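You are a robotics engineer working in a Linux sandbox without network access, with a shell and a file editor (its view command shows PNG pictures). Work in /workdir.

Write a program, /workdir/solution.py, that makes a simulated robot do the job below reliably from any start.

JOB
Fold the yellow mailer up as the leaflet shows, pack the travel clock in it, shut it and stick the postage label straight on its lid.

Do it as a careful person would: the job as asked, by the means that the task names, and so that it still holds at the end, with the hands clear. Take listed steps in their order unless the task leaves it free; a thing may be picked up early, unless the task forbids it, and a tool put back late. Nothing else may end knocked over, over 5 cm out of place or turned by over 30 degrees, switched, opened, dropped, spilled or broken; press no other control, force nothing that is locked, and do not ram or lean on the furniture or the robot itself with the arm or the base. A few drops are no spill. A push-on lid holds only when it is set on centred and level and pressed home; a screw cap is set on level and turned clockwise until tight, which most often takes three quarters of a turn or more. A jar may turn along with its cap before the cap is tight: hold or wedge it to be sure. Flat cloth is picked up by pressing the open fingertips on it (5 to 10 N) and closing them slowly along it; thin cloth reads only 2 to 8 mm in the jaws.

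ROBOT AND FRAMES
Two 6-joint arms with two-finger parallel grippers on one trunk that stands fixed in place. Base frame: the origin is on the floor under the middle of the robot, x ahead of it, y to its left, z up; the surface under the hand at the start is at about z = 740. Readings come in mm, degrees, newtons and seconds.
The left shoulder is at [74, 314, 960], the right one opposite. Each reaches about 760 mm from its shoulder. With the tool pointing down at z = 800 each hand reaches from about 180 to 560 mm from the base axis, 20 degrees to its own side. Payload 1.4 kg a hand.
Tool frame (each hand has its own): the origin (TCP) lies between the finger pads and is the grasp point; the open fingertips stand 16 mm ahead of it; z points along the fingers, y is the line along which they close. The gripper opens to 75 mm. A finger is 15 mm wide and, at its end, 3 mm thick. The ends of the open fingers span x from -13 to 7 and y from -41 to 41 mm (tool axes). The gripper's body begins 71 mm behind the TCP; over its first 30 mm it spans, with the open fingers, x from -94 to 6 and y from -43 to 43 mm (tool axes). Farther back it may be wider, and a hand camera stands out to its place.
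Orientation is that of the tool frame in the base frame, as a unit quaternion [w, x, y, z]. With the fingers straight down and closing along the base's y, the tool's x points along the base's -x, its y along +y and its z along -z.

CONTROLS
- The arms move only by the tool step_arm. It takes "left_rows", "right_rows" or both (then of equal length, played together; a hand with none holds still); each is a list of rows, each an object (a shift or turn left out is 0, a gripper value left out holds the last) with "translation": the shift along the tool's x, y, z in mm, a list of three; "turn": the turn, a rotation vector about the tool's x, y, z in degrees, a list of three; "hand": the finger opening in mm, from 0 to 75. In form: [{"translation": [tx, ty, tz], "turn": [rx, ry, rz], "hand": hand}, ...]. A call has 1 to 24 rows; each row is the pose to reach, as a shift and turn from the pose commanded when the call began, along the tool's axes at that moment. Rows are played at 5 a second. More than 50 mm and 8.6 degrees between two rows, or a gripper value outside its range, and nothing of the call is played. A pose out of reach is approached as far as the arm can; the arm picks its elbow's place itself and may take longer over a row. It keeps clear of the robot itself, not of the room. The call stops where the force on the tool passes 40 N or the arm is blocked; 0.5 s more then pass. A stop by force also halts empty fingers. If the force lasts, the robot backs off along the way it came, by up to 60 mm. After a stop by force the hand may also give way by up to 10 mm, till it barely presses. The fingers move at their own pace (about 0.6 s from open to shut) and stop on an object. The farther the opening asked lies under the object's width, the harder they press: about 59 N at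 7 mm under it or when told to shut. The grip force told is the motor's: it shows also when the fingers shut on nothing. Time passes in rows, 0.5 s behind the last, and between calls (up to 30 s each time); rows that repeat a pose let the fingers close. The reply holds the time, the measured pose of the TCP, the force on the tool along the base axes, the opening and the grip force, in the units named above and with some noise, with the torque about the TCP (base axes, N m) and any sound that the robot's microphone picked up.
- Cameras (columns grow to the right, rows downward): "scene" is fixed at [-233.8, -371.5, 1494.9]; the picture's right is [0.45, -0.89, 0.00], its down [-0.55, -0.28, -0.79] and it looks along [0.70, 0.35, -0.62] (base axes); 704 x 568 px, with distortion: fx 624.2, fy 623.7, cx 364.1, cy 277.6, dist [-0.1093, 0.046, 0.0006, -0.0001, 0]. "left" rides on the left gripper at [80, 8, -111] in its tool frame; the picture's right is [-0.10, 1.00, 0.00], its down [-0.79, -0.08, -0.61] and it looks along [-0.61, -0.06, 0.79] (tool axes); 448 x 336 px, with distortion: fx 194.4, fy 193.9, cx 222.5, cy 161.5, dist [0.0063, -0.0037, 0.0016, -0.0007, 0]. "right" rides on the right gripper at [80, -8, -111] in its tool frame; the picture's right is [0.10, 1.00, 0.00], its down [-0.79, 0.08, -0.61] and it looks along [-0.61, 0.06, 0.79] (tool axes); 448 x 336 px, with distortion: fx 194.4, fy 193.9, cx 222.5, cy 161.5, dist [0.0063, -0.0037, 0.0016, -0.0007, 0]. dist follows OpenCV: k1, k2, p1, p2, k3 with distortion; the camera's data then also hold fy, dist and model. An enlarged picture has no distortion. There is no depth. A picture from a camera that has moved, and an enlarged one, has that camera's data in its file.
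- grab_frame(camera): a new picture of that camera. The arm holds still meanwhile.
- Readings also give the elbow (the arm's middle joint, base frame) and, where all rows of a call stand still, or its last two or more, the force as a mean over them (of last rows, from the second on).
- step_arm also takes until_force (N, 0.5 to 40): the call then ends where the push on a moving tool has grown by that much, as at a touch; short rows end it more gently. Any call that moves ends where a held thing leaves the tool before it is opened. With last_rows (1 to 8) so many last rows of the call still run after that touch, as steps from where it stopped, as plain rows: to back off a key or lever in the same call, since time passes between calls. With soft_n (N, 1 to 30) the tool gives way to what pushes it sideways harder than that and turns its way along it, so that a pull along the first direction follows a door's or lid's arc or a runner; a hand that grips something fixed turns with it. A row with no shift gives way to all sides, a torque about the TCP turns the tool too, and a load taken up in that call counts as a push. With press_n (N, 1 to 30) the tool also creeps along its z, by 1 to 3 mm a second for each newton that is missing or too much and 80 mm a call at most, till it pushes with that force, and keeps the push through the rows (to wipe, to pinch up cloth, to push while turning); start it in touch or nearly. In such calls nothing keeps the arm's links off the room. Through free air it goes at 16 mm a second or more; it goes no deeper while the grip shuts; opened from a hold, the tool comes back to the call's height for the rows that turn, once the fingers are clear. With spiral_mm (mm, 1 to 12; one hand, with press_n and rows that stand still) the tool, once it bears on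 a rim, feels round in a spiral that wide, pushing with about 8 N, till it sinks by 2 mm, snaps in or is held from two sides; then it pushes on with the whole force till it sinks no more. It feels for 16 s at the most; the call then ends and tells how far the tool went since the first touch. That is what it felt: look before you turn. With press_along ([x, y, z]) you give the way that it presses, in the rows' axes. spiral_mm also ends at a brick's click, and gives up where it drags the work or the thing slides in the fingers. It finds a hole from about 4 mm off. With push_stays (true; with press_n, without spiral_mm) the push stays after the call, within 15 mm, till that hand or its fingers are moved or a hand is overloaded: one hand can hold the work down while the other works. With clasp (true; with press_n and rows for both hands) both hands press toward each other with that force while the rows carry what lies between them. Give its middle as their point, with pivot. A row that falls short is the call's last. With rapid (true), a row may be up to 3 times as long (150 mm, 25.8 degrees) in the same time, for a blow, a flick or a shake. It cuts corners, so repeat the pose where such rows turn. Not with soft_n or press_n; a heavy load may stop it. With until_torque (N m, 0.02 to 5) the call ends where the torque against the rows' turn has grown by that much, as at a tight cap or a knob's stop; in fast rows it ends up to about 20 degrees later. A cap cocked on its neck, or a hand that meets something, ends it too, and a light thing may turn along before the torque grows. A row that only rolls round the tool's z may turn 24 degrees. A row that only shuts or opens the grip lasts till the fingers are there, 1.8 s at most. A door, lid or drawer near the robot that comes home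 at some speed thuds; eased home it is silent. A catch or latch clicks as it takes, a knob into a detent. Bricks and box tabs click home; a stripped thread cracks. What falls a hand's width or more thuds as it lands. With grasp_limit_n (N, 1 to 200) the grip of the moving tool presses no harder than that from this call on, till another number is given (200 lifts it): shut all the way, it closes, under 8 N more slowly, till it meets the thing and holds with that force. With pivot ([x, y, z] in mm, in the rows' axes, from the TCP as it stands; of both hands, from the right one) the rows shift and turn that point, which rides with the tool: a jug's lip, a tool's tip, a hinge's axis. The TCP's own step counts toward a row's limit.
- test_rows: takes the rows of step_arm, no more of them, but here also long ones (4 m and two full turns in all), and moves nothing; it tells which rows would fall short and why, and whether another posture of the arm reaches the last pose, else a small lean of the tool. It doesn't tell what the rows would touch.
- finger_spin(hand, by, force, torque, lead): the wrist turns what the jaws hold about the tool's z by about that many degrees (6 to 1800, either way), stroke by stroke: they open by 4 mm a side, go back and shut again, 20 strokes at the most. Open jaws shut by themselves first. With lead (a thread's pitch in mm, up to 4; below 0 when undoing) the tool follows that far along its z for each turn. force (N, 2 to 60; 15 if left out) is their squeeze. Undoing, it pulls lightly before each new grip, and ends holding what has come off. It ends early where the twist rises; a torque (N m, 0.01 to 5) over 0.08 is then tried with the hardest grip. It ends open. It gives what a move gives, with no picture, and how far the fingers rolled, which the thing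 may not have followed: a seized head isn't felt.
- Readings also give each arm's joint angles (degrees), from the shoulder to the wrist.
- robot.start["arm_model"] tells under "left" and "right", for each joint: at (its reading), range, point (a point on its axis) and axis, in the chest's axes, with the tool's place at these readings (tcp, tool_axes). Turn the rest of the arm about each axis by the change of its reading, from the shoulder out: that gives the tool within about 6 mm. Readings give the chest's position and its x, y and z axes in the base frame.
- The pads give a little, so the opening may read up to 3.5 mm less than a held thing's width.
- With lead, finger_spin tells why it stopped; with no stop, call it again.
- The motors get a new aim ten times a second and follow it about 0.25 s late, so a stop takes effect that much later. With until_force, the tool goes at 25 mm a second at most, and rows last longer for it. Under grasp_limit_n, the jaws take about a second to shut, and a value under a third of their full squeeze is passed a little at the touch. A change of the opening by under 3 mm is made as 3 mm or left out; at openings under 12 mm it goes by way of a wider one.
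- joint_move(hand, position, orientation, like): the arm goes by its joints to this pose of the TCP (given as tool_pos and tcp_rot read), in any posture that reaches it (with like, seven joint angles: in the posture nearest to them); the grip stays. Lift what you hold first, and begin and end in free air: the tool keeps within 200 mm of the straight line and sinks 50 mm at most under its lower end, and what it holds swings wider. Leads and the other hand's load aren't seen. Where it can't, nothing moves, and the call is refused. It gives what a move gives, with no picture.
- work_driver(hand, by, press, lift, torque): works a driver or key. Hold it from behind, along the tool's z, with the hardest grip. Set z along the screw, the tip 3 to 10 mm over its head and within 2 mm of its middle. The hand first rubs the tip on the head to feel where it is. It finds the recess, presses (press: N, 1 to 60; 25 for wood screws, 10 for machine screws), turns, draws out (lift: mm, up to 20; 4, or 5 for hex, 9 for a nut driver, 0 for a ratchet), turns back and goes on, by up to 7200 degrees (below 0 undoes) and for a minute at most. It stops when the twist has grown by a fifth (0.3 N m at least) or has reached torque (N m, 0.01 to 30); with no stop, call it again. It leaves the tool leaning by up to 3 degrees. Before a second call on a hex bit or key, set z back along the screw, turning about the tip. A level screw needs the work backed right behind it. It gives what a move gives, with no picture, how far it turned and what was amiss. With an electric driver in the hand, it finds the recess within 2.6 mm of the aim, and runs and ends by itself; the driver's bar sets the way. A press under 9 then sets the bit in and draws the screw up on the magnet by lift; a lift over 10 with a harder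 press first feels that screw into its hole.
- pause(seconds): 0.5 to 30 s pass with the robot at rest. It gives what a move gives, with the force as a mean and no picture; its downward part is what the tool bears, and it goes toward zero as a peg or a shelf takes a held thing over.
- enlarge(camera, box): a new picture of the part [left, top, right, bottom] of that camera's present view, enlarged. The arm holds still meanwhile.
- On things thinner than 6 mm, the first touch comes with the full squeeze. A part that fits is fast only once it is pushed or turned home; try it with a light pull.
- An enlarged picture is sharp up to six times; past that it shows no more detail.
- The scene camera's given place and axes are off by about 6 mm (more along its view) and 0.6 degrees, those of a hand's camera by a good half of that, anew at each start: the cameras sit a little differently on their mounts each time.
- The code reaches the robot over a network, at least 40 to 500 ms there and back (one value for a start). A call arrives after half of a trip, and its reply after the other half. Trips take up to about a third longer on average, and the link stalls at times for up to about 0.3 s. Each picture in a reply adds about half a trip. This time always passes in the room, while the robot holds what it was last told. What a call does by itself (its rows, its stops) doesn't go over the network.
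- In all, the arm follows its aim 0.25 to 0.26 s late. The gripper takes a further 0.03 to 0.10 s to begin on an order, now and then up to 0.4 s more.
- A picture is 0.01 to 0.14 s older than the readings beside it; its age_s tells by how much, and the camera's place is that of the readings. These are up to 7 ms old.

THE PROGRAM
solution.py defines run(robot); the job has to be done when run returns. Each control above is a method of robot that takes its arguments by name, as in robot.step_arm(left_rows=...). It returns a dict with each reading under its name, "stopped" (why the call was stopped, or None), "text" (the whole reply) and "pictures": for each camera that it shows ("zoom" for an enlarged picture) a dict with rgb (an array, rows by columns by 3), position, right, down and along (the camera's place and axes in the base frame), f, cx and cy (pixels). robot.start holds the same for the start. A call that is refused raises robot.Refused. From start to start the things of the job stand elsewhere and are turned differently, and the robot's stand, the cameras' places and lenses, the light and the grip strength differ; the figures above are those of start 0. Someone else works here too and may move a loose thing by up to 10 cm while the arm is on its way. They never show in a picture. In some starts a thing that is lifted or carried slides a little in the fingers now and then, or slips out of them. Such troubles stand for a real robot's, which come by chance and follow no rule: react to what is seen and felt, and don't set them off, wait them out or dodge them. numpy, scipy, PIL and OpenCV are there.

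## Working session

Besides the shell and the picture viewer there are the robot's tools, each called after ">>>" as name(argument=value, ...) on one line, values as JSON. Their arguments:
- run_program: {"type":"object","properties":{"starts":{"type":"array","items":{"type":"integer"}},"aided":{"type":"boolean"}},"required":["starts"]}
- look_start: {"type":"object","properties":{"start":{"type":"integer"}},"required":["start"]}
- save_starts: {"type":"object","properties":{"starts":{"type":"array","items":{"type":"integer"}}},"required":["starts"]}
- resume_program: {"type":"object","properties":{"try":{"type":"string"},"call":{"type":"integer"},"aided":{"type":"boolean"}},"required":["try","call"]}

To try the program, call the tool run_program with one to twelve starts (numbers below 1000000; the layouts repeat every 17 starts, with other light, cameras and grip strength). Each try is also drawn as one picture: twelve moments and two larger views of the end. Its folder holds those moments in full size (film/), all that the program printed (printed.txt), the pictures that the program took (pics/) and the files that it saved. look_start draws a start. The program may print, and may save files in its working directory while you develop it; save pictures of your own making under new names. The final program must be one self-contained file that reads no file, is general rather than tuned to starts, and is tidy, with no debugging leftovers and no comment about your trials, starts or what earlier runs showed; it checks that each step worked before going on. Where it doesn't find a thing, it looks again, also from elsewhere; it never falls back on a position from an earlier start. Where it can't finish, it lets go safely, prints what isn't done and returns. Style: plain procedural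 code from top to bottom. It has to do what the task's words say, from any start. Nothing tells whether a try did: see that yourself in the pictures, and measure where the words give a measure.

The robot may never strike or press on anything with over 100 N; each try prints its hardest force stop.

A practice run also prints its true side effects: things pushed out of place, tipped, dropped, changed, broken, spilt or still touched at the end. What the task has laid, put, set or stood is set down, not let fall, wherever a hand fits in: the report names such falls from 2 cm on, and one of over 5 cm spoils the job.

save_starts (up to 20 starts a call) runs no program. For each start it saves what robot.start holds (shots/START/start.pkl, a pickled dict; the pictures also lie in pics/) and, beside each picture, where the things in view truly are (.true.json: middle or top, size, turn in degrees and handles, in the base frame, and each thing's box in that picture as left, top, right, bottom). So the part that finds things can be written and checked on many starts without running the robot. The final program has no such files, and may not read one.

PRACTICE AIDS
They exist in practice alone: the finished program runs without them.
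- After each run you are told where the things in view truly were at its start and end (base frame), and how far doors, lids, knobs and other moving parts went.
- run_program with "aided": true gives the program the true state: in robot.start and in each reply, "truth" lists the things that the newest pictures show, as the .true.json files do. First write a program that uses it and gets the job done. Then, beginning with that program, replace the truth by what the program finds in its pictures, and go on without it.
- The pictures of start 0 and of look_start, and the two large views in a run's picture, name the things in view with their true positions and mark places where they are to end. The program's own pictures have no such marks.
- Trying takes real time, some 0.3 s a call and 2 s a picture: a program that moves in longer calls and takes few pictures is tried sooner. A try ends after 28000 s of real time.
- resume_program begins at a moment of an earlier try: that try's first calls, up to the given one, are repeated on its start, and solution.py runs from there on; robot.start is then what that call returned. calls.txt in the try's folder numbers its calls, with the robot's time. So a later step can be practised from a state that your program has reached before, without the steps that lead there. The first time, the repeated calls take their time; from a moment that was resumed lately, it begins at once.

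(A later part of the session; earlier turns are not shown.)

View /workdir/runs/002_start0/pics/001_zoom.png

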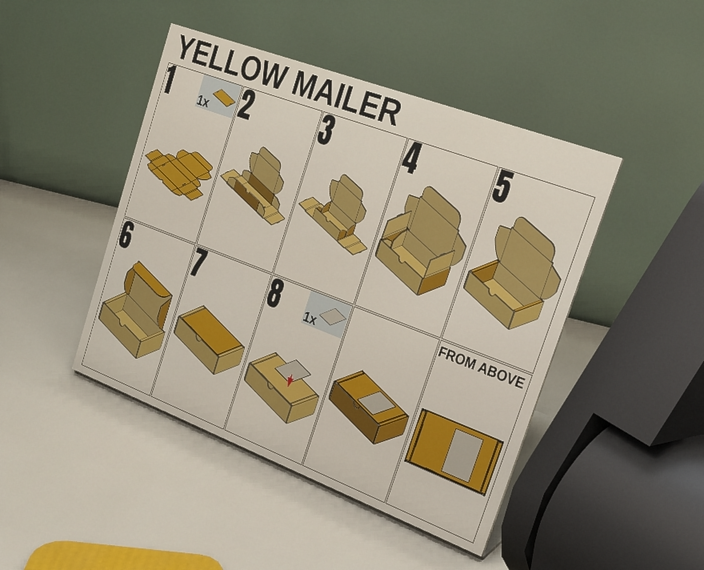

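View /workdir/runs/002_start0/pics/002_zoom.png

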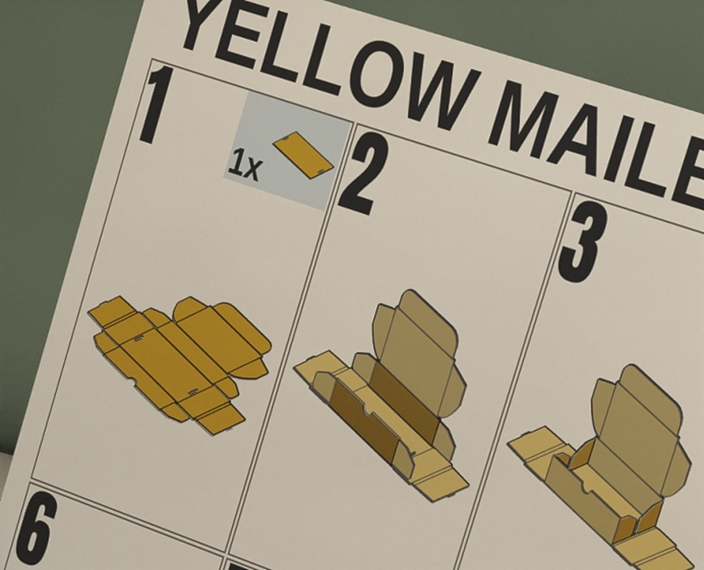

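View /workdir/runs/002_start0/pics/003_zoom.png

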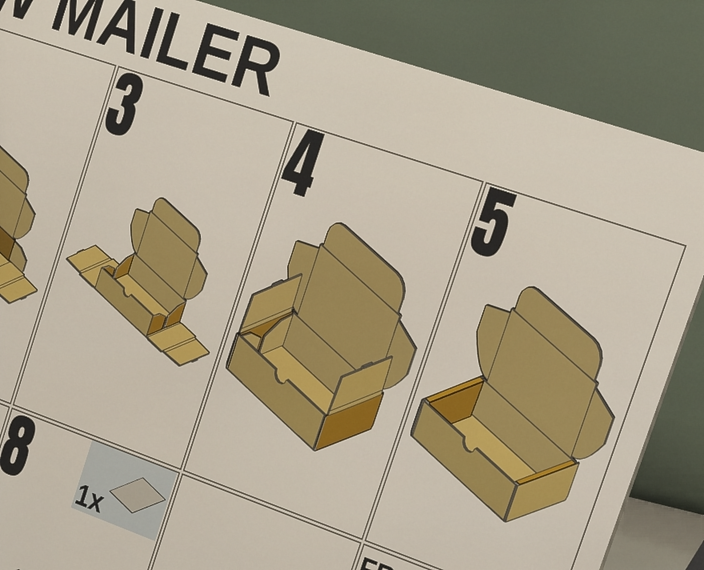

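View /workdir/runs/002_start0/pics/004_zoom.png

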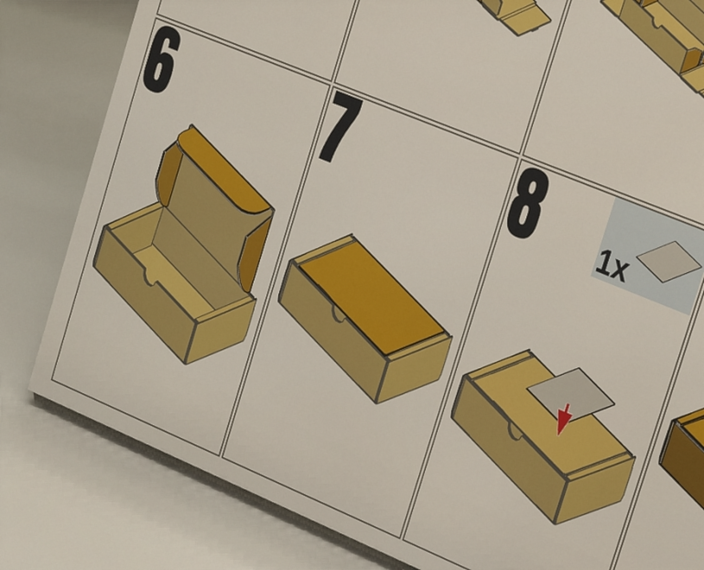

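View /workdir/runs/002_start0/pics/005_zoom.png

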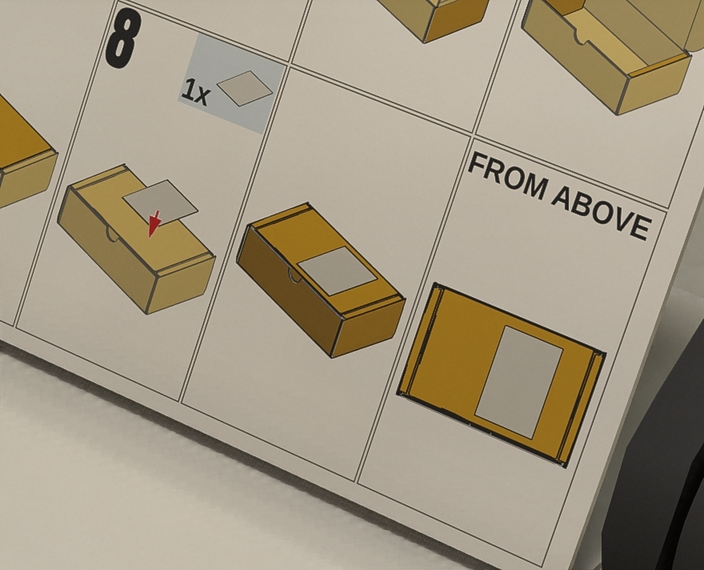

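View /workdir/runs/002_start0/pics/006_zoom.png

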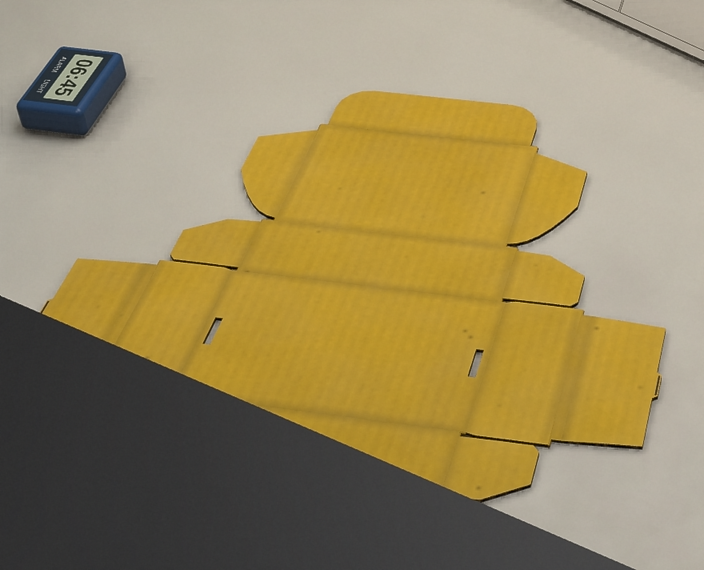

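View /workdir/runs/002_start0/film.png

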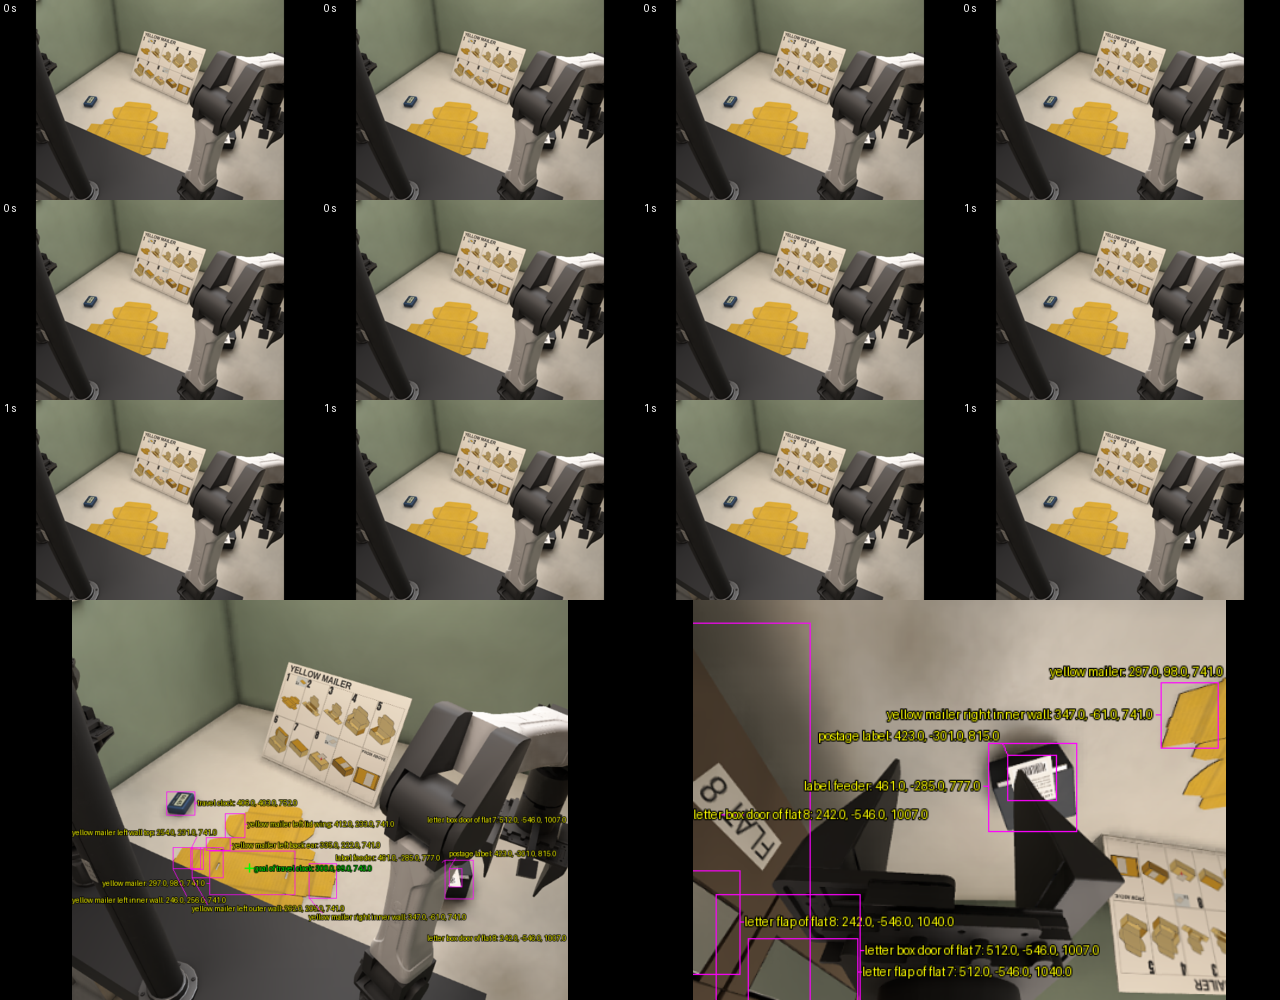

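```bash
cd /workdir; python3 -c "
import json,pickle
from PIL import Image
import numpy as np
ims=[]
for s in range(17):
  T={}
  for f in ['scene','left','right']:
    d=json.load(open('shots/%d/pics/000_%s.true.json'%(s,f)))
    for t in d['things']: T[t['name']]=t
  st=pickle.load(open('shots/%d/start.pkl'%s,'rb'))
  print(s,st['left_tool_pos'],st['right_tool_pos'],st['chest position'],st['pictures']['scene']['position'],st['pictures']['scene']['along'])
  for n,t in T.items():
    if 'size' in t and 'inside' not in n: print('    ',n,t.get('centre'),t['size'],t['yaw'],t.get('foot_top_z'))
  print('     other',[n for n,t in T.items() if 'size' not in t and 'mailer' not in n])
  ims.append(np.array(Image.fromarray(st['pictures']['scene']['rgb']).resize((528,426))))
ims.append(ims[0]*0)
for k in range(2):
  Image.fromarray(np.vstack([np.hstack(ims[k*9+r*3:k*9+r*3+3]) for r in range(3)])).save('pics/all%d.png'%k)
"; python3 -c "import mujoco" ; python3 -c "import matplotlib"; python3 --version; which gcc g++ cc; python3 -c "import cv2,scipy,numpy;print(cv2.__version__,scipy.__version__,numpy.__version__)"
```

```text
0 [217.4, 502.9, 954.3] [294.1, -413.7, 976.6] [-0.1, 0.0, 960.1] [-233.8 -371.5 1494.9] [ 0.703   0.3518 -0.6181]
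     yellow mailer [297.0, 98.0, 741.0] [176.0, 103.0, 3.0] -72.0 [740.0, 743.0]
     travel clock [406.0, 403.0, 752.0] [72.0, 50.0, 24.0] -163.0 [740.0, 764.0]
     postage label [423.0, -301.0, 815.0] [60.0, 84.0, 0.0] -68.0 [814.0, 816.0]
     label feeder [461.0, -285.0, 777.0] [120.0, 118.0, 75.0] -68.0 [740.0, 815.0]
     other ['letter box door of flat 8', 'letter flap of flat 8', 'letter box door of flat 7', 'letter flap of flat 7']
1 [263.9, 72.2, 994.6] [250.6, -476.3, 955.6] [0.1, 0.2, 959.9] [-226.7  567.3 1737.9] [ 0.5148 -0.5146 -0.6857]
     yellow mailer [463.0, -58.0, 741.0] [176.0, 103.0, 3.0] -99.0 [740.0, 743.0]
     travel clock [441.0, 301.0, 752.0] [72.0, 50.0, 24.0] 20.0 [740.0, 764.0]
     postage label [548.0, -281.0, 815.0] [60.0, 84.0, 0.0] -116.0 [814.0, 816.0]
     other ['letter box door of flat 8', 'letter flap of flat 8', 'letter box door of flat 6', 'letter flap of flat 6', 'letter box lock of flat 7', 'letter box lock of flat 5']
2 [262.5, 464.7, 954.6] [302.4, -139.9, 956.4] [-0.1, -0.1, 960.0] [ 328.8   64.3 1821. ] [ 0.1638 -0.0479 -0.9853]
     yellow mailer [453.0, -25.0, 741.0] [176.0, 103.0, 3.0] -84.0 [740.0, 743.0]
     travel clock [529.0, 404.0, 752.0] [72.0, 50.0, 24.0] -66.0 [740.0, 764.0]
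     postage label [553.0, -321.0, 815.0] [60.0, 84.0, 0.0] -61.0 [814.0, 816.0]
     other []
3 [210.5, 515.5, 977.8] [298.4, -400.2, 975.3] [0.0, -0.0, 960.1] [  74.2 -464.7 1633.9] [ 0.2982  0.5105 -0.8065]
     yellow mailer [422.0, 139.0, 741.0] [176.0, 103.0, 3.0] -104.0 [740.0, 743.0]
     travel clock [386.0, 424.0, 752.0] [72.0, 50.0, 24.0] 29.0 [740.0, 764.0]
     postage label [471.0, -230.0, 815.0] [60.0, 84.0, 0.0] -64.0 [814.0, 816.0]
     label feeder [508.0, -212.0, 777.0] [120.0, 118.0, 75.0] -64.0 [740.0, 815.0]
     other ['letter box door of flat 8', 'letter flap of flat 8', 'letter box door of flat 6', 'letter box lock of flat 7', 'letter flap of flat 6', 'letter box door of flat 7', 'letter flap of flat 7', 'letter box door of flat 5', 'letter flap of flat 5']
4 [356.2, 168.1, 955.8] [260.1, -467.7, 956.5] [0.0, -0.1, 960.0] [ 275.1 -368.  1731.8] [ 0.1639  0.2403 -0.9568]
     yellow mailer [437.0, 10.0, 741.0] [176.0, 103.0, 3.0] -120.0 [740.0, 743.0]
     travel clock [442.0, 261.0, 752.0] [72.0, 50.0, 24.0] 127.0 [740.0, 764.0]
     postage label [559.0, -329.0, 815.0] [60.0, 84.0, 0.0] -101.0 [814.0, 816.0]
     other ['letter box door of flat 8', 'letter flap of flat 8', 'letter box door of flat 6', 'letter flap of flat 6', 'letter box lock of flat 7']
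5 [296.0, 261.8, 1005.6] [269.1, -37.2, 985.5] [0.0, 0.1, 960.1] [ 134.1  148.1 1730.6] [ 0.1911 -0.2139 -0.958 ]
     yellow mailer [317.0, 93.0, 741.0] [176.0, 103.0, 3.0] -110.0 [740.0, 743.0]
     travel clock [331.0, 342.0, 752.0] [72.0, 50.0, 24.0] 95.0 [740.0, 764.0]
     postage label [385.0, -232.0, 815.0] [60.0, 84.0, 0.0] -67.0 [814.0, 816.0]
     other []
6 [300.8, 255.0, 996.4] [323.9, -75.5, 956.0] [0.0, -0.1, 959.9] [  96.9  158.7 1753.5] [ 0.2813 -0.056  -0.958 ]
     yellow mailer [282.0, 45.0, 741.0] [176.0, 103.0, 3.0] -92.0 [740.0, 743.0]
     travel clock [341.0, 452.0, 752.0] [72.0, 50.0, 24.0] 136.0 [740.0, 764.0]
     postage label [366.0, -165.0, 815.0] [60.0, 84.0, 0.0] -124.0 [814.0, 816.0]
     label feeder [400.0, -188.0, 777.0] [120.0, 118.0, 75.0] -124.0 [740.0, 815.0]
     other []
7 [302.1, 142.6, 1004.4] [315.9, -104.7, 956.1] [-0.0, 0.0, 960.2] [ 159.6 -112.3 1764. ] [ 0.2889  0.1541 -0.9449]
     yellow mailer [334.0, 7.0, 741.0] [176.0, 103.0, 3.0] 6.0 [740.0, 743.0]
     travel clock [397.0, 360.0, 752.0] [72.0, 50.0, 24.0] 127.0 [740.0, 764.0]
     postage label [414.0, -267.0, 815.0] [60.0, 84.0, 0.0] -68.0 [814.0, 816.0]
     label feeder [452.0, -252.0, 777.0] [120.0, 118.0, 75.0] -68.0 [740.0, 815.0]
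     other []
8 [252.3, 479.6, 955.6] [306.3, -132.6, 956.8] [0.2, 0.0, 960.1] [ 252.7  -48.6 1753.7] [ 0.2069  0.1948 -0.9588]
     yellow mailer [394.0, 2.0, 741.0] [176.0, 103.0, 3.0] -104.0 [740.0, 743.0]
     travel clock [454.0, 381.0, 752.0] [72.0, 50.0, 24.0] -168.0 [740.0, 764.0]
     postage label [493.0, -245.0, 815.0] [60.0, 84.0, 0.0] -107.0 [814.0, 816.0]
     label feeder [532.0, -257.0, 777.0] [120.0, 118.0, 75.0] -107.0 [740.0, 815.0]
     other []
9 [308.8, 127.5, 958.0] [253.3, -472.9, 955.3] [-0.0, -0.2, 960.0] [  38.2  651.  1352.2] [ 0.5152 -0.6332 -0.5776]
     yellow mailer [428.0, -49.0, 741.0] [176.0, 103.0, 3.0] -89.0 [740.0, 743.0]
     travel clock [496.0, 345.0, 752.0] [72.0, 50.0, 24.0] 95.0 [740.0, 764.0]
     postage label [583.0, -326.0, 815.0] [60.0, 84.0, 0.0] -109.0 [814.0, 816.0]
     other ['letter box lock of flat 8', 'letter box door of flat 8', 'letter flap of flat 8']
10 [249.6, 346.9, 955.7] [272.7, 14.8, 955.6] [-0.0, -0.1, 960.2] [-140.5 -419.  1877.1] [ 0.4233  0.4613 -0.7798]
     yellow mailer [270.0, 215.0, 741.0] [176.0, 103.0, 3.0] -96.0 [740.0, 743.0]
     travel clock [319.0, 456.0, 752.0] [72.0, 50.0, 24.0] 26.0 [740.0, 764.0]
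     postage label [411.0, -120.0, 815.0] [60.0, 84.0, 0.0] -87.0 [814.0, 816.0]
     other []
11 [212.2, 511.9, 992.1] [298.2, -404.6, 955.2] [0.3, 0.1, 960.0] [ 206.1 -456.1 1713.5] [ 0.2464  0.5321 -0.8101]
     yellow mailer [457.0, 163.0, 741.0] [176.0, 103.0, 3.0] -62.0 [740.0, 743.0]
     travel clock [508.0, 414.0, 752.0] [72.0, 50.0, 24.0] 157.0 [740.0, 764.0]
     postage label [538.0, -241.0, 815.0] [60.0, 84.0, 0.0] -106.0 [814.0, 816.0]
     label feeder [577.0, -252.0, 777.0] [120.0, 118.0, 75.0] -106.0 [740.0, 815.0]
     other ['letter box door of flat 8', 'letter box lock of flat 8', 'letter flap of flat 8', 'letter box lock of flat 7', 'letter box door of flat 7', 'letter flap of flat 7', 'letter box door of flat 5']
12 [258.8, 84.4, 996.2] [312.3, -118.6, 977.1] [-0.0, 0.1, 959.9] [ 205.7 -111.2 1783.8] [ 0.2201  0.0342 -0.9749]
     yellow mailer [368.0, -20.0, 741.0] [176.0, 103.0, 3.0] -113.0 [740.0, 743.0]
     travel clock [423.0, 353.0, 752.0] [72.0, 50.0, 24.0] 50.0 [740.0, 764.0]
     postage label [492.0, -296.0, 815.0] [60.0, 84.0, 0.0] -70.0 [814.0, 816.0]
     other []
13 [337.2, 204.0, 955.4] [266.6, -55.4, 956.6] [0.0, 0.1, 960.0] [  17.5   12.5 1480.1] [ 0.4333  0.0854 -0.8972]
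     yellow mailer [302.0, 71.0, 741.0] [176.0, 103.0, 3.0] -58.0 [740.0, 743.0]
     travel clock [356.0, 421.0, 752.0] [72.0, 50.0, 24.0] -19.0 [740.0, 764.0]
     postage label [390.0, -255.0, 815.0] [60.0, 84.0, 0.0] -78.0 [814.0, 816.0]
     other []
14 [293.0, 162.0, 1010.2] [266.0, -61.9, 955.9] [0.1, 0.0, 959.9] [-400.6 -416.2 2243.6] [ 0.4903  0.3499 -0.7982]
     yellow mailer [427.0, 30.0, 741.0] [176.0, 103.0, 3.0] -95.0 [740.0, 743.0]
     travel clock [407.0, 409.0, 752.0] [72.0, 50.0, 24.0] -33.0 [740.0, 764.0]
     postage label [517.0, -199.0, 815.0] [60.0, 84.0, 0.0] -66.0 [814.0, 816.0]
     other []
15 [281.3, 277.6, 955.9] [269.1, -48.3, 988.1] [0.0, 0.2, 959.8] [  38.1 -211.  2063.5] [ 0.2814  0.2435 -0.9282]
     yellow mailer [339.0, 125.0, 741.0] [176.0, 103.0, 3.0] -121.0 [740.0, 743.0]
     travel clock [338.0, 460.0, 752.0] [72.0, 50.0, 24.0] 149.0 [740.0, 764.0]
     postage label [422.0, -227.0, 815.0] [60.0, 84.0, 0.0] -74.0 [814.0, 816.0]
     other []
16 [268.3, 456.5, 982.9] [311.9, -116.0, 956.4] [0.0, -0.2, 960.0] [-168.8 -469.  1908.5] [ 0.4786  0.3432 -0.8082]
     yellow mailer [342.0, 1.0, 741.0] [176.0, 103.0, 3.0] -77.0 [740.0, 743.0]
     travel clock [382.0, 288.0, 752.0] [72.0, 50.0, 24.0] -53.0 [740.0, 764.0]
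     postage label [431.0, -357.0, 815.0] [60.0, 84.0, 0.0] -65.0 [814.0, 816.0]
     label feeder [469.0, -340.0, 777.0] [120.0, 118.0, 75.0] -65.0 [740.0, 815.0]
     other []
Python 3.13.15
4.12.0 1.16.1 2.3.5Traceback (most recent call last):
  File "<string>", line 1, in <module>
    import matplotlib
ModuleNotFoundError: No module named 'matplotlib'
which: no gcc in (/usr/local/sbin:/usr/local/bin:/usr/sbin:/usr/bin:/sbin:/bin)
which: no g++ in (/usr/local/sbin:/usr/local/bin:/usr/sbin:/usr/bin:/sbin:/bin)
which: no cc in (/usr/local/sbin:/usr/local/bin:/usr/sbin:/usr/bin:/sbin:/bin)
```

View /workdir/pics/all0.png

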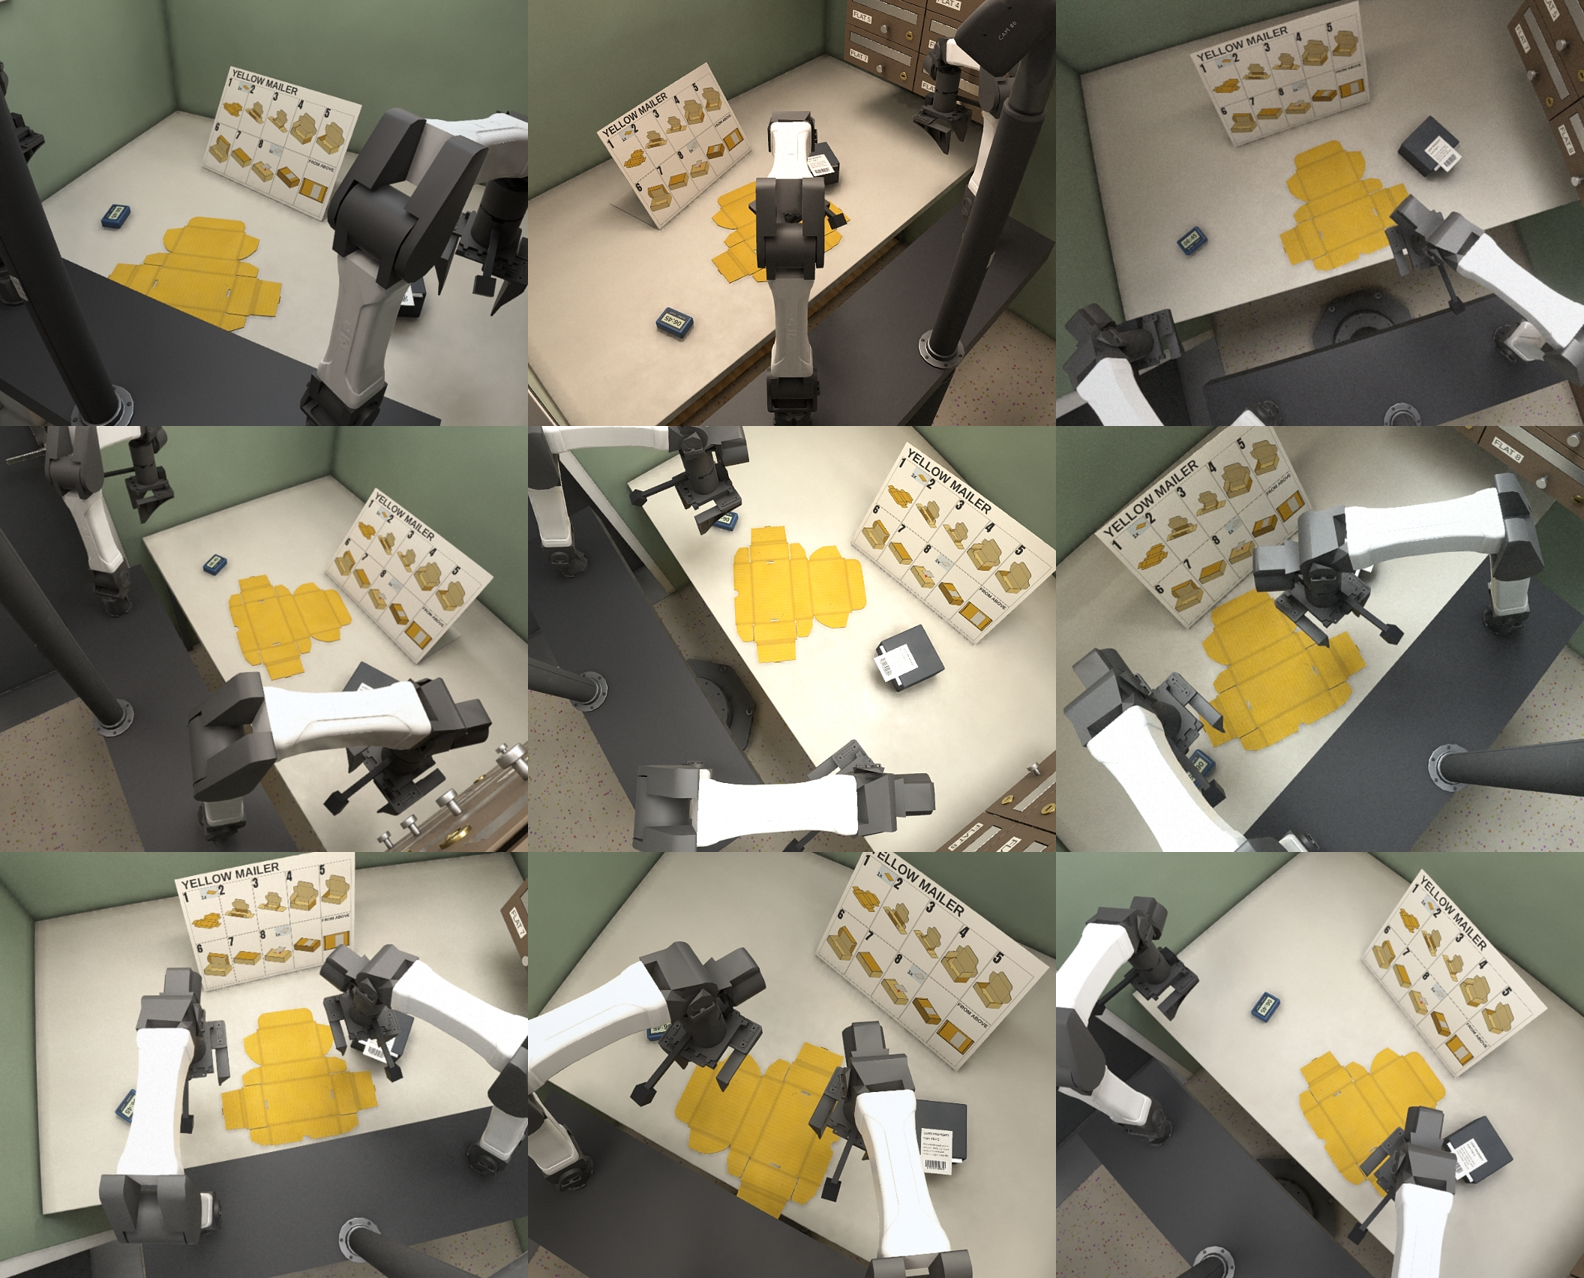

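View /workdir/pics/all1.png

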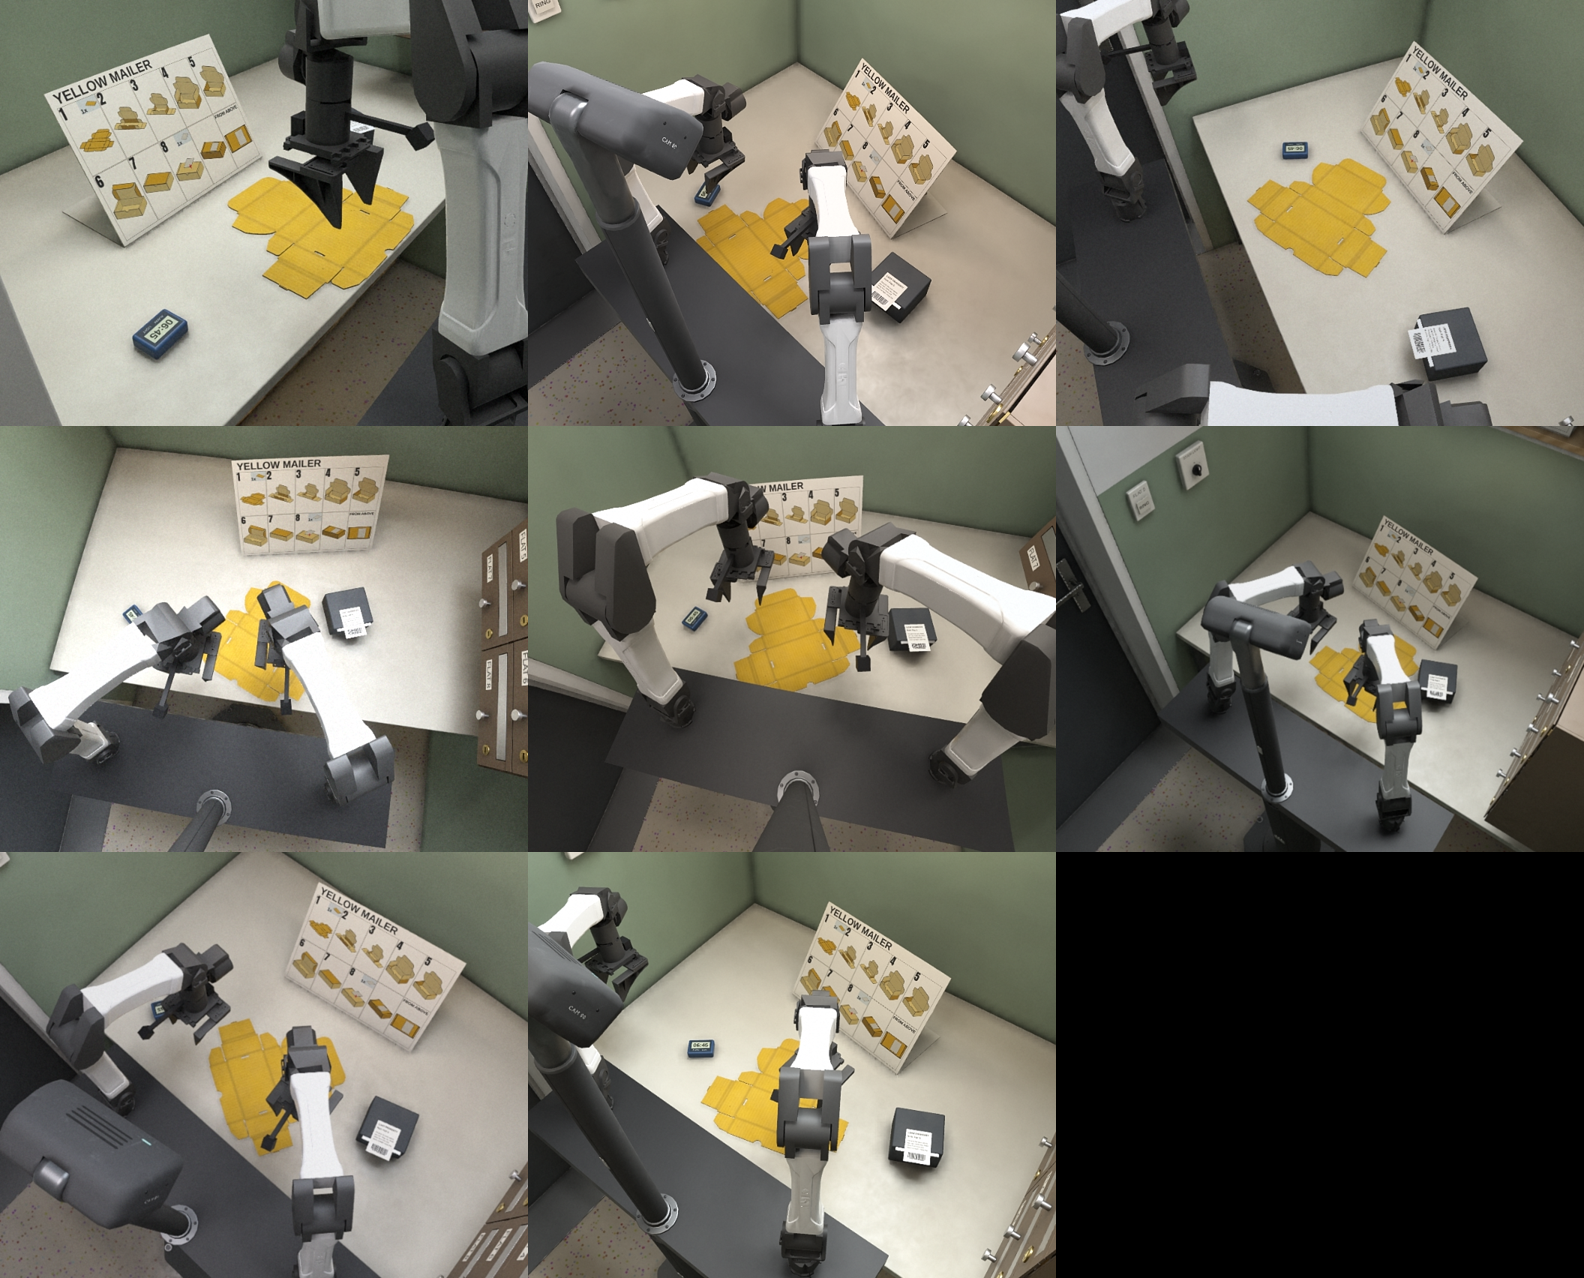

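```bash
cd /workdir; python3 -c "import mujoco; print(mujoco.__version__)"; python3 -c "
import importlib.metadata as m
print([(d.name,d.version) for d in m.distributions()])"; cat runs/002_start0/calls.txt; df -h . | tail -1
```

```text
3.10.0
[('opencv-python-headless', '4.12.0.88'), ('PyOpenGL', '3.1.10'), ('scipy', '1.16.1'), ('pillow', '12.3.0'), ('fsspec', '2024.12.0'), ('numpy', '2.3.5'), ('absl-py', '2.2.2'), ('glfw', '2.10.0'), ('mujoco', '3.10.0'), ('etils', '1.12.0'), ('typing_extensions', '4.15.0'), ('importlib_resources', '6.4.4'), ('zipp', '3.21.0')]
1 0.1 s enlarge
2 0.1 s enlarge
3 0.2 s enlarge
4 0.3 s enlarge
5 0.4 s enlarge
6 0.5 s enlarge
7 0.6 s enlarge
8 0.7 s enlarge
/dev/vda        252G  1.4G   80G   2% /
```

View /workdir/shots/9/pics/000_scene.png

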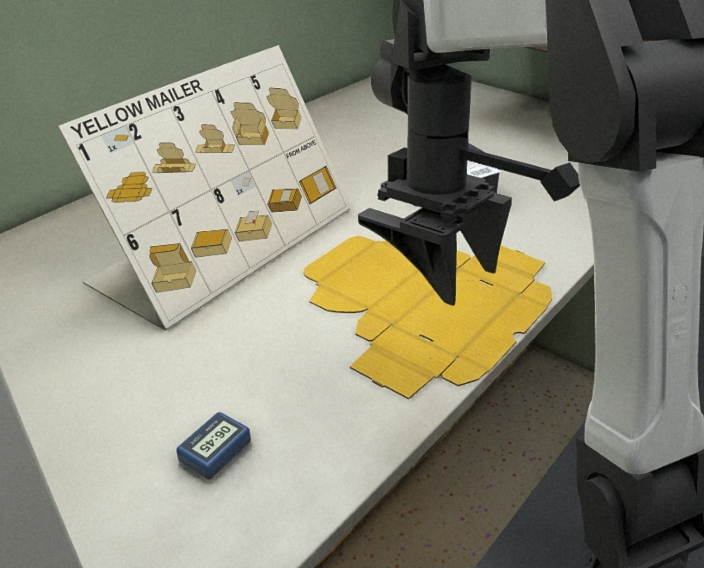

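```bash
cd /workdir; mkdir -p dev; cat > solution.py <<'EOF'
import numpy as np, json, time, os
from PIL import Image
def run(robot):
    s=robot.start
    print(os.getcwd(), os.listdir('.'))
    t=time.time()
    for i,box in enumerate([[260,120,470,330],[265,125,380,220],[265,220,380,320],[350,140,465,235],[350,200,465,295],[450,255,570,365]]):
        r=robot.enlarge(camera='scene',box=box)
        print(time.time()-t)
    r=robot.step_arm(left_rows=[{'translation':[0,0,10*i],'hand':75} for i in range(1,5)])
    print(time.time()-t,r.keys(),r['pictures'].keys()); print(r['text']); print([x['name'] for x in r['truth']])
    r=robot.pause(seconds=1)
    print(time.time()-t,r.keys(),r['pictures'].keys()); print(r['text']); print([x['name'] for x in r.get('truth',[])])
    r=robot.test_rows(left_rows=[{'translation':[-600,0,10*i],'hand':75} for i in range(1,3)])
    print(time.time()-t,r)
    r=robot.grab_frame(camera='left')
    print(time.time()-t,r.keys(),r['pictures'].keys()); print(r['text']); print([x['name'] for x in r.get('truth',[])])
    r=robot.enlarge(camera='left',box=[0,0,448,336])
    print(time.time()-t,r.keys(),r['pictures'].keys()); print(r['text']); print([x['name'] for x in r.get('truth',[])]); print(r['pictures']['zoom']['rgb'].shape)
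    r=robot.enlarge(camera='scene',box=[400,160,460,260])
    print([x['name'] for x in r.get('truth',[])])
EOF
```

```text
(no output)
```

>>> run_program(starts=[4], aided=true)

```text
start 4: the program ran to its end; ended at 10 s after 12 calls; force stops 0; side effects: none; picture: runs/003_start4/film.png
truly, at the start (base frame, mm): yellow mailer middle [437.0, 10.0, 741.0], turned -120.0 degrees; travel clock middle [442.0, 261.0, 752.0], turned 127.0 degrees; yellow mailer inside top [440.0, 8.0, 743.0], turned -120.0 degrees; postage label middle [559.0, -329.0, 815.0], turned -101.0 degrees; letter box door of flat 8 middle [342.0, -646.0, 1007.0], turned to 0.0 degrees (shut 0.0, open 88.0); letter flap of flat 8 middle [342.0, -646.0, 1040.0], turned to -0.0 degrees (shut 0.0, open 80.0); yellow mailer left front ear middle [426.0, 140.0, 741.0], turned to -0.0 degrees (shut 90.0, open 0.0); yellow mailer front wall middle [372.0, 48.0, 741.0], turned to 0.0 degrees (shut 90.0, open 0.0); yellow mailer left outer wall middle [493.0, 108.0, 741.0], turned to -0.0 degrees (shut 90.0, open 0.0); yellow mailer left wall top middle [506.0, 132.0, 741.0], turned to -0.0 degrees (shut 90.0, open 0.0); letter box door of flat 6 middle [342.0, -646.0, 1132.0], turned to 0.0 degrees (shut 0.0, open 88.0); yellow mailer left inner wall middle [519.0, 155.0, 741.0], turned to 0.0 degrees (shut 90.0, open 0.0); letter flap of flat 6 middle [342.0, -646.0, 1165.0], turned to -0.0 degrees (shut 0.0, open 80.0); yellow mailer right front ear middle [319.0, -46.0, 741.0], turned to -0.0 degrees (shut 90.0, open 0.0); yellow mailer left back ear middle [554.0, 66.0, 741.0], turned to 0.0 degrees (shut 90.0, open 0.0); letter box lock of flat 7 middle [512.0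, -660.0, 990.0], turned to 0.0 degrees (shut 0.0, open 90.0)
truly, at the end (base frame, mm): yellow mailer middle [437.0, 10.0, 741.0], turned -120.0 degrees; travel clock middle [442.0, 261.0, 752.0], turned 127.0 degrees; yellow mailer inside top [440.0, 8.0, 743.0], turned -120.0 degrees; postage label middle [559.0, -329.0, 815.0], turned -101.0 degrees; yellow mailer left front ear middle [426.0, 140.0, 741.0], turned to -0.0 degrees (shut 90.0, open 0.0); letter box door of flat 8 middle [342.0, -646.0, 1007.0], turned to 0.0 degrees (shut 0.0, open 88.0); letter flap of flat 8 middle [342.0, -646.0, 1040.0], turned to -0.0 degrees (shut 0.0, open 80.0); yellow mailer front wall middle [372.0, 48.0, 741.0], turned to 0.0 degrees (shut 90.0, open 0.0); yellow mailer left outer wall middle [493.0, 108.0, 741.0], turned to -0.0 degrees (shut 90.0, open 0.0); yellow mailer left wall top middle [506.0, 132.0, 741.0], turned to -0.0 degrees (shut 90.0, open 0.0); yellow mailer left inner wall middle [519.0, 155.0, 741.0], turned to 0.0 degrees (shut 90.0, open 0.0); letter box door of flat 6 middle [342.0, -646.0, 1132.0], turned to 0.0 degrees (shut 0.0, open 88.0); yellow mailer right front ear middle [319.0, -46.0, 741.0], turned to -0.0 degrees (shut 90.0, open 0.0); yellow mailer left back ear middle [554.0, 66.0, 741.0], turned to 0.0 degrees (shut 90.0, open 0.0); letter flap of flat 6 middle [342.0, -646.0, 1165.0], turned to -0.0 degrees (shut 0.0, open 80.0); yellow mailer back wall middle [502.0, -27.0, 741.0], turned to -0.0 degrees (shut 90.0, open 0.0)
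truly, parts that move: letter box door of flat 8 turns from 0 (shut) to 88 (open) degrees: 0 at the start, 0 to 0 on the way, 0 at the end; letter flap of flat 8 turns from 0 (shut) to 80 (open) degrees: -0 at the start, -0 to -0 on the way, -0 at the end; yellow mailer left front ear turns from 90 (shut) to 0 (open) degrees: -0 at the start, -0 to -0 on the way, -0 at the end; yellow mailer front wall turns from 90 (shut) to 0 (open) degrees: 0 at the start, 0 to 0 on the way, 0 at the end; yellow mailer left outer wall turns from 90 (shut) to 0 (open) degrees: -0 at the start, -0 to -0 on the way, -0 at the end; yellow mailer left wall top turns from 90 (shut) to 0 (open) degrees: -0 at the start, -0 to -0 on the way, -0 at the end; letter box door of flat 6 turns from 0 (shut) to 88 (open) degrees: 0 at the start, 0 to 0 on the way, 0 at the end; yellow mailer left inner wall turns from 90 (shut) to 0 (open) degrees: 0 at the start, 0 to 0 on the way, 0 at the end
t_open': [0.0, 88.0]}, {'name': 'yellow mailer right front ear', 'centre': [319.0, -46.0, 741.0], 'handles': [[314.0, -63.0, 741.0]], 'moves': 'turns', 'axis': [-0.87, 0.5, 0.0], 'pivot': [328.0, -25.0, 741.0], 'now': -0.0, 'shut_open': [90.0, 0.0]}, {'name': 'yellow mailer left back ear', 'centre': [554.0, 66.0, 741.0], 'handles': [[560.0, 83.0, 741.0]], 'moves': 'turns', 'axis': [0.87, -0.5, 0.0], 'pivot': [545.0, 46.0, 741.0], 'now': 0.0, 'shut_open': [90.0, 0.0]}, {'name': 'letter flap of flat 6', 'centre': [342.0, -646.0, 1165.0], 'handles': [[342.0, -645.0, 1159.0]], 'moves': 'turns', 'axis': [-1.0, 0.0, 0.0], 'pivot': [475.0, -646.0, 1179.0], 'now': -0.0, 'shut_open': [0.0, 80.0]}, {'name': 'yellow mailer back wall', 'centre': [502.0, -27.0, 741.0], 'moves': 'turns', 'axis': [-0.5, -0.87, 0.0], 'pivot':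 [481.0, -15.0, 741.0], 'now': -0.0, 'shut_open': [90.0, 0.0]}], 'pictures': {}}
9.455573797225952 dict_keys(['stopped', 'text', 'taken', 'truth', 'pictures']) dict_keys(['left'])
taken
['yellow mailer', 'travel clock', 'yellow mailer inside', 'postage label', 'yellow mailer left front ear', 'letter box door of flat 8', 'letter flap of flat 8', 'yellow mailer front wall', 'yellow mailer left outer wall', 'yellow mailer left wall top', 'yellow mailer left inner wall', 'letter box door of flat 6', 'yellow mailer right front ear', 'yellow mailer left back ear', 'letter flap of flat 6', 'yellow mailer back wall']
10.089823484420776 dict_keys(['stopped', 'text', '0.98 times; it has an f, cx and cy of its own', 'truth', 'pictures']) dict_keys(['zoom'])
0.98 times; it has an f, cx and cy of its own
['yellow mailer', 'travel clock', 'yellow mailer inside', 'postage label', 'yellow mailer left front ear', 'letter box door of flat 8', 'letter flap of flat 8', 'yellow mailer front wall', 'yellow mailer left outer wall', 'yellow mailer left wall top', 'yellow mailer left inner wall', 'letter box door of flat 6', 'yellow mailer right front ear', 'yellow mailer left back ear', 'letter flap of flat 6', 'yellow mailer back wall']
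(333, 448, 3)
['yellow mailer', 'travel clock', 'yellow mailer inside', 'postage label', 'yellow mailer left front ear', 'letter box door of flat 8', 'letter flap of flat 8', 'yellow mailer front wall', 'yellow mailer left outer wall', 'yellow mailer left wall top', 'yellow mailer left inner wall', 'letter box door of flat 6', 'yellow mailer right front ear', 'yellow mailer left back ear', 'letter flap of flat 6', 'yellow mailer back wall']
```

```bash
cd /workdir; cut -c1-420 runs/003_start4/printed.txt | grep -v "^\['yellow" | head -60; ls runs/003_start4/pics; cat runs/003_start4/calls.txt
```

```text
/workdir/runs/003_start4 ['.link', 'solution.py', 'printed.txt', 'pics']
0.940967321395874
2.0592763423919678
3.0703306198120117
4.065291881561279
5.046730041503906
5.915315866470337
7.178442001342773 dict_keys(['stopped', 'text', 'time', 'left_tool_pos', 'left_tcp_rot', 'left_force', 'left_wrist_torque', 'left_opening', 'left_gripper_force', 'left_joint angles', 'left_elbow', 'right_tool_pos', 'right_tcp_rot', 'right_force', 'right_wrist_torque', 'right_opening', 'right_gripper_force', 'right_joint angles', 'right_elbow', "left joints allow a turn about the tool's z of", 'chest position', 'chest
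time: 5.3
left_tool_pos: [356.2, 167.9, 918.9]
left_tcp_rot: [0.003, 0.001, 1.0, -0.004]
left_force: [0.3, 0.1, 0.0]
left_wrist_torque: [0.01, 0.05, 0.0]
left_opening: 75.0
left_gripper_force: 0.0
left_joint angles: [21.1, 21.2, 0.0, 93.3, 65.1, 89.7, 21.0]
left_elbow: [167.9, 258.0, 1205.9]
right_tool_pos: [260.2, -467.7, 956.4]
right_tcp_rot: [0.0, 0.001, 1.0, -0.009]
right_force: [0.2, 0.1, 1.0]
right_wrist_torque: [0.0, 0.03, 0.0]
right_opening: 75.0
right_gripper_force: 0.1
right_joint angles: [-34.0, 5.0, 0.0, 104.8, 69.7, 90.8, -33.9]
right_elbow: [96.1, -324.0, 1222.8]
left joints allow a turn about the tool's z of: [140.0, -100.0]
chest position: [0.0, -0.1, 960.0]
chest axes: [[1.0, 0.0, 0.0], [0.0, 1.0, 0.0], [0.0, 0.0, 1.0]]
8.505768060684204 dict_keys(['stopped', 'text', 'time', 'left_tool_pos', 'left_tcp_rot', 'left_force', 'left_mean force', 'left_wrist_torque', 'left_opening', 'left_gripper_force', 'left_joint angles', 'left_elbow', 'right_tool_pos', 'right_tcp_rot', 'right_force', 'right_mean force', 'right_wrist_torque', 'right_opening', 'right_gripper_force', 'right_joint angles', 'right_elbow', 'chest position', 'chest axes', 'tr
time: 7.2
left_tool_pos: [356.0, 167.9, 918.9]
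left_tcp_rot: [0.003, 0.001, 1.0, -0.004]
left_force: [-0.5, 0.4, 0.0]
left_mean force: [0.09, -0.04, 0.27]
left_wrist_torque: [0.02, 0.0, -0.01]
left_opening: 75.0
left_gripper_force: 0.1
left_joint angles: [21.1, 21.2, 0.0, 93.3, 65.2, 89.7, 21.0]
left_elbow: [167.9, 258.0, 1205.9]
right_tool_pos: [260.2, -467.7, 956.4]
right_tcp_rot: [0.0, 0.001, 1.0, -0.009]
right_force: [0.0, -0.3, -0.1]
right_mean force: [0.04, 0.17, 0.26]
right_wrist_torque: [-0.03, -0.01, 0.0]
right_opening: 75.0
right_gripper_force: 0.2
right_joint angles: [-34.0, 5.0, 0.0, 104.8, 69.7, 90.8, -33.9]
right_elbow: [96.1, -324.0, 1222.8]
chest position: [0.0, -0.1, 960.0]
chest axes: [[1.0, 0.0, 0.0], [0.0, 1.0, 0.0], [0.0, 0.0, 1.0]]
8.83379578590393 {'stopped': None, 'text': 'left hand would fall short: row 1, 2 (row 1: joint 4 at its end (1 is at the shoulder); short by 468.0 mm and 0.0 degrees; no clear posture reaches the last pose from here)', 'left hand would fall short': 'row 1, 2 (row 1: joint 4 at its end (1 is at the shoulder); short by 468.0 mm and 0.0 degrees; no clear posture reaches the last pose from here)', 'truth': [{'name': 'yel
9.455573797225952 dict_keys(['stopped', 'text', 'taken', 'truth', 'pictures']) dict_keys(['left'])
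taken
10.089823484420776 dict_keys(['stopped', 'text', '0.98 times; it has an f, cx and cy of its own', 'truth', 'pictures']) dict_keys(['zoom'])
0.98 times; it has an f, cx and cy of its own
(333, 448, 3)
000_left.json
000_left.png
000_right.json
000_right.png
000_scene.json
000_scene.png
001_zoom.json
001_zoom.png
002_zoom.json
002_zoom.png
003_zoom.json
003_zoom.png
004_zoom.json
004_zoom.png
005_zoom.json
005_zoom.png
006_zoom.json
006_zoom.png
011_left.json
011_left.png
012_zoom.json
012_zoom.png
013_zoom.json
013_zoom.png
1 0.2 s enlarge
2 0.9 s enlarge
3 1.5 s enlarge
4 2.1 s enlarge
5 2.8 s enlarge
6 3.4 s enlarge
7 5.3 s step_arm
8 7.2 s pause
9 7.6 s test_rows
10 8.0 s grab_frame
11 8.6 s enlarge
12 9.2 s enlarge
```

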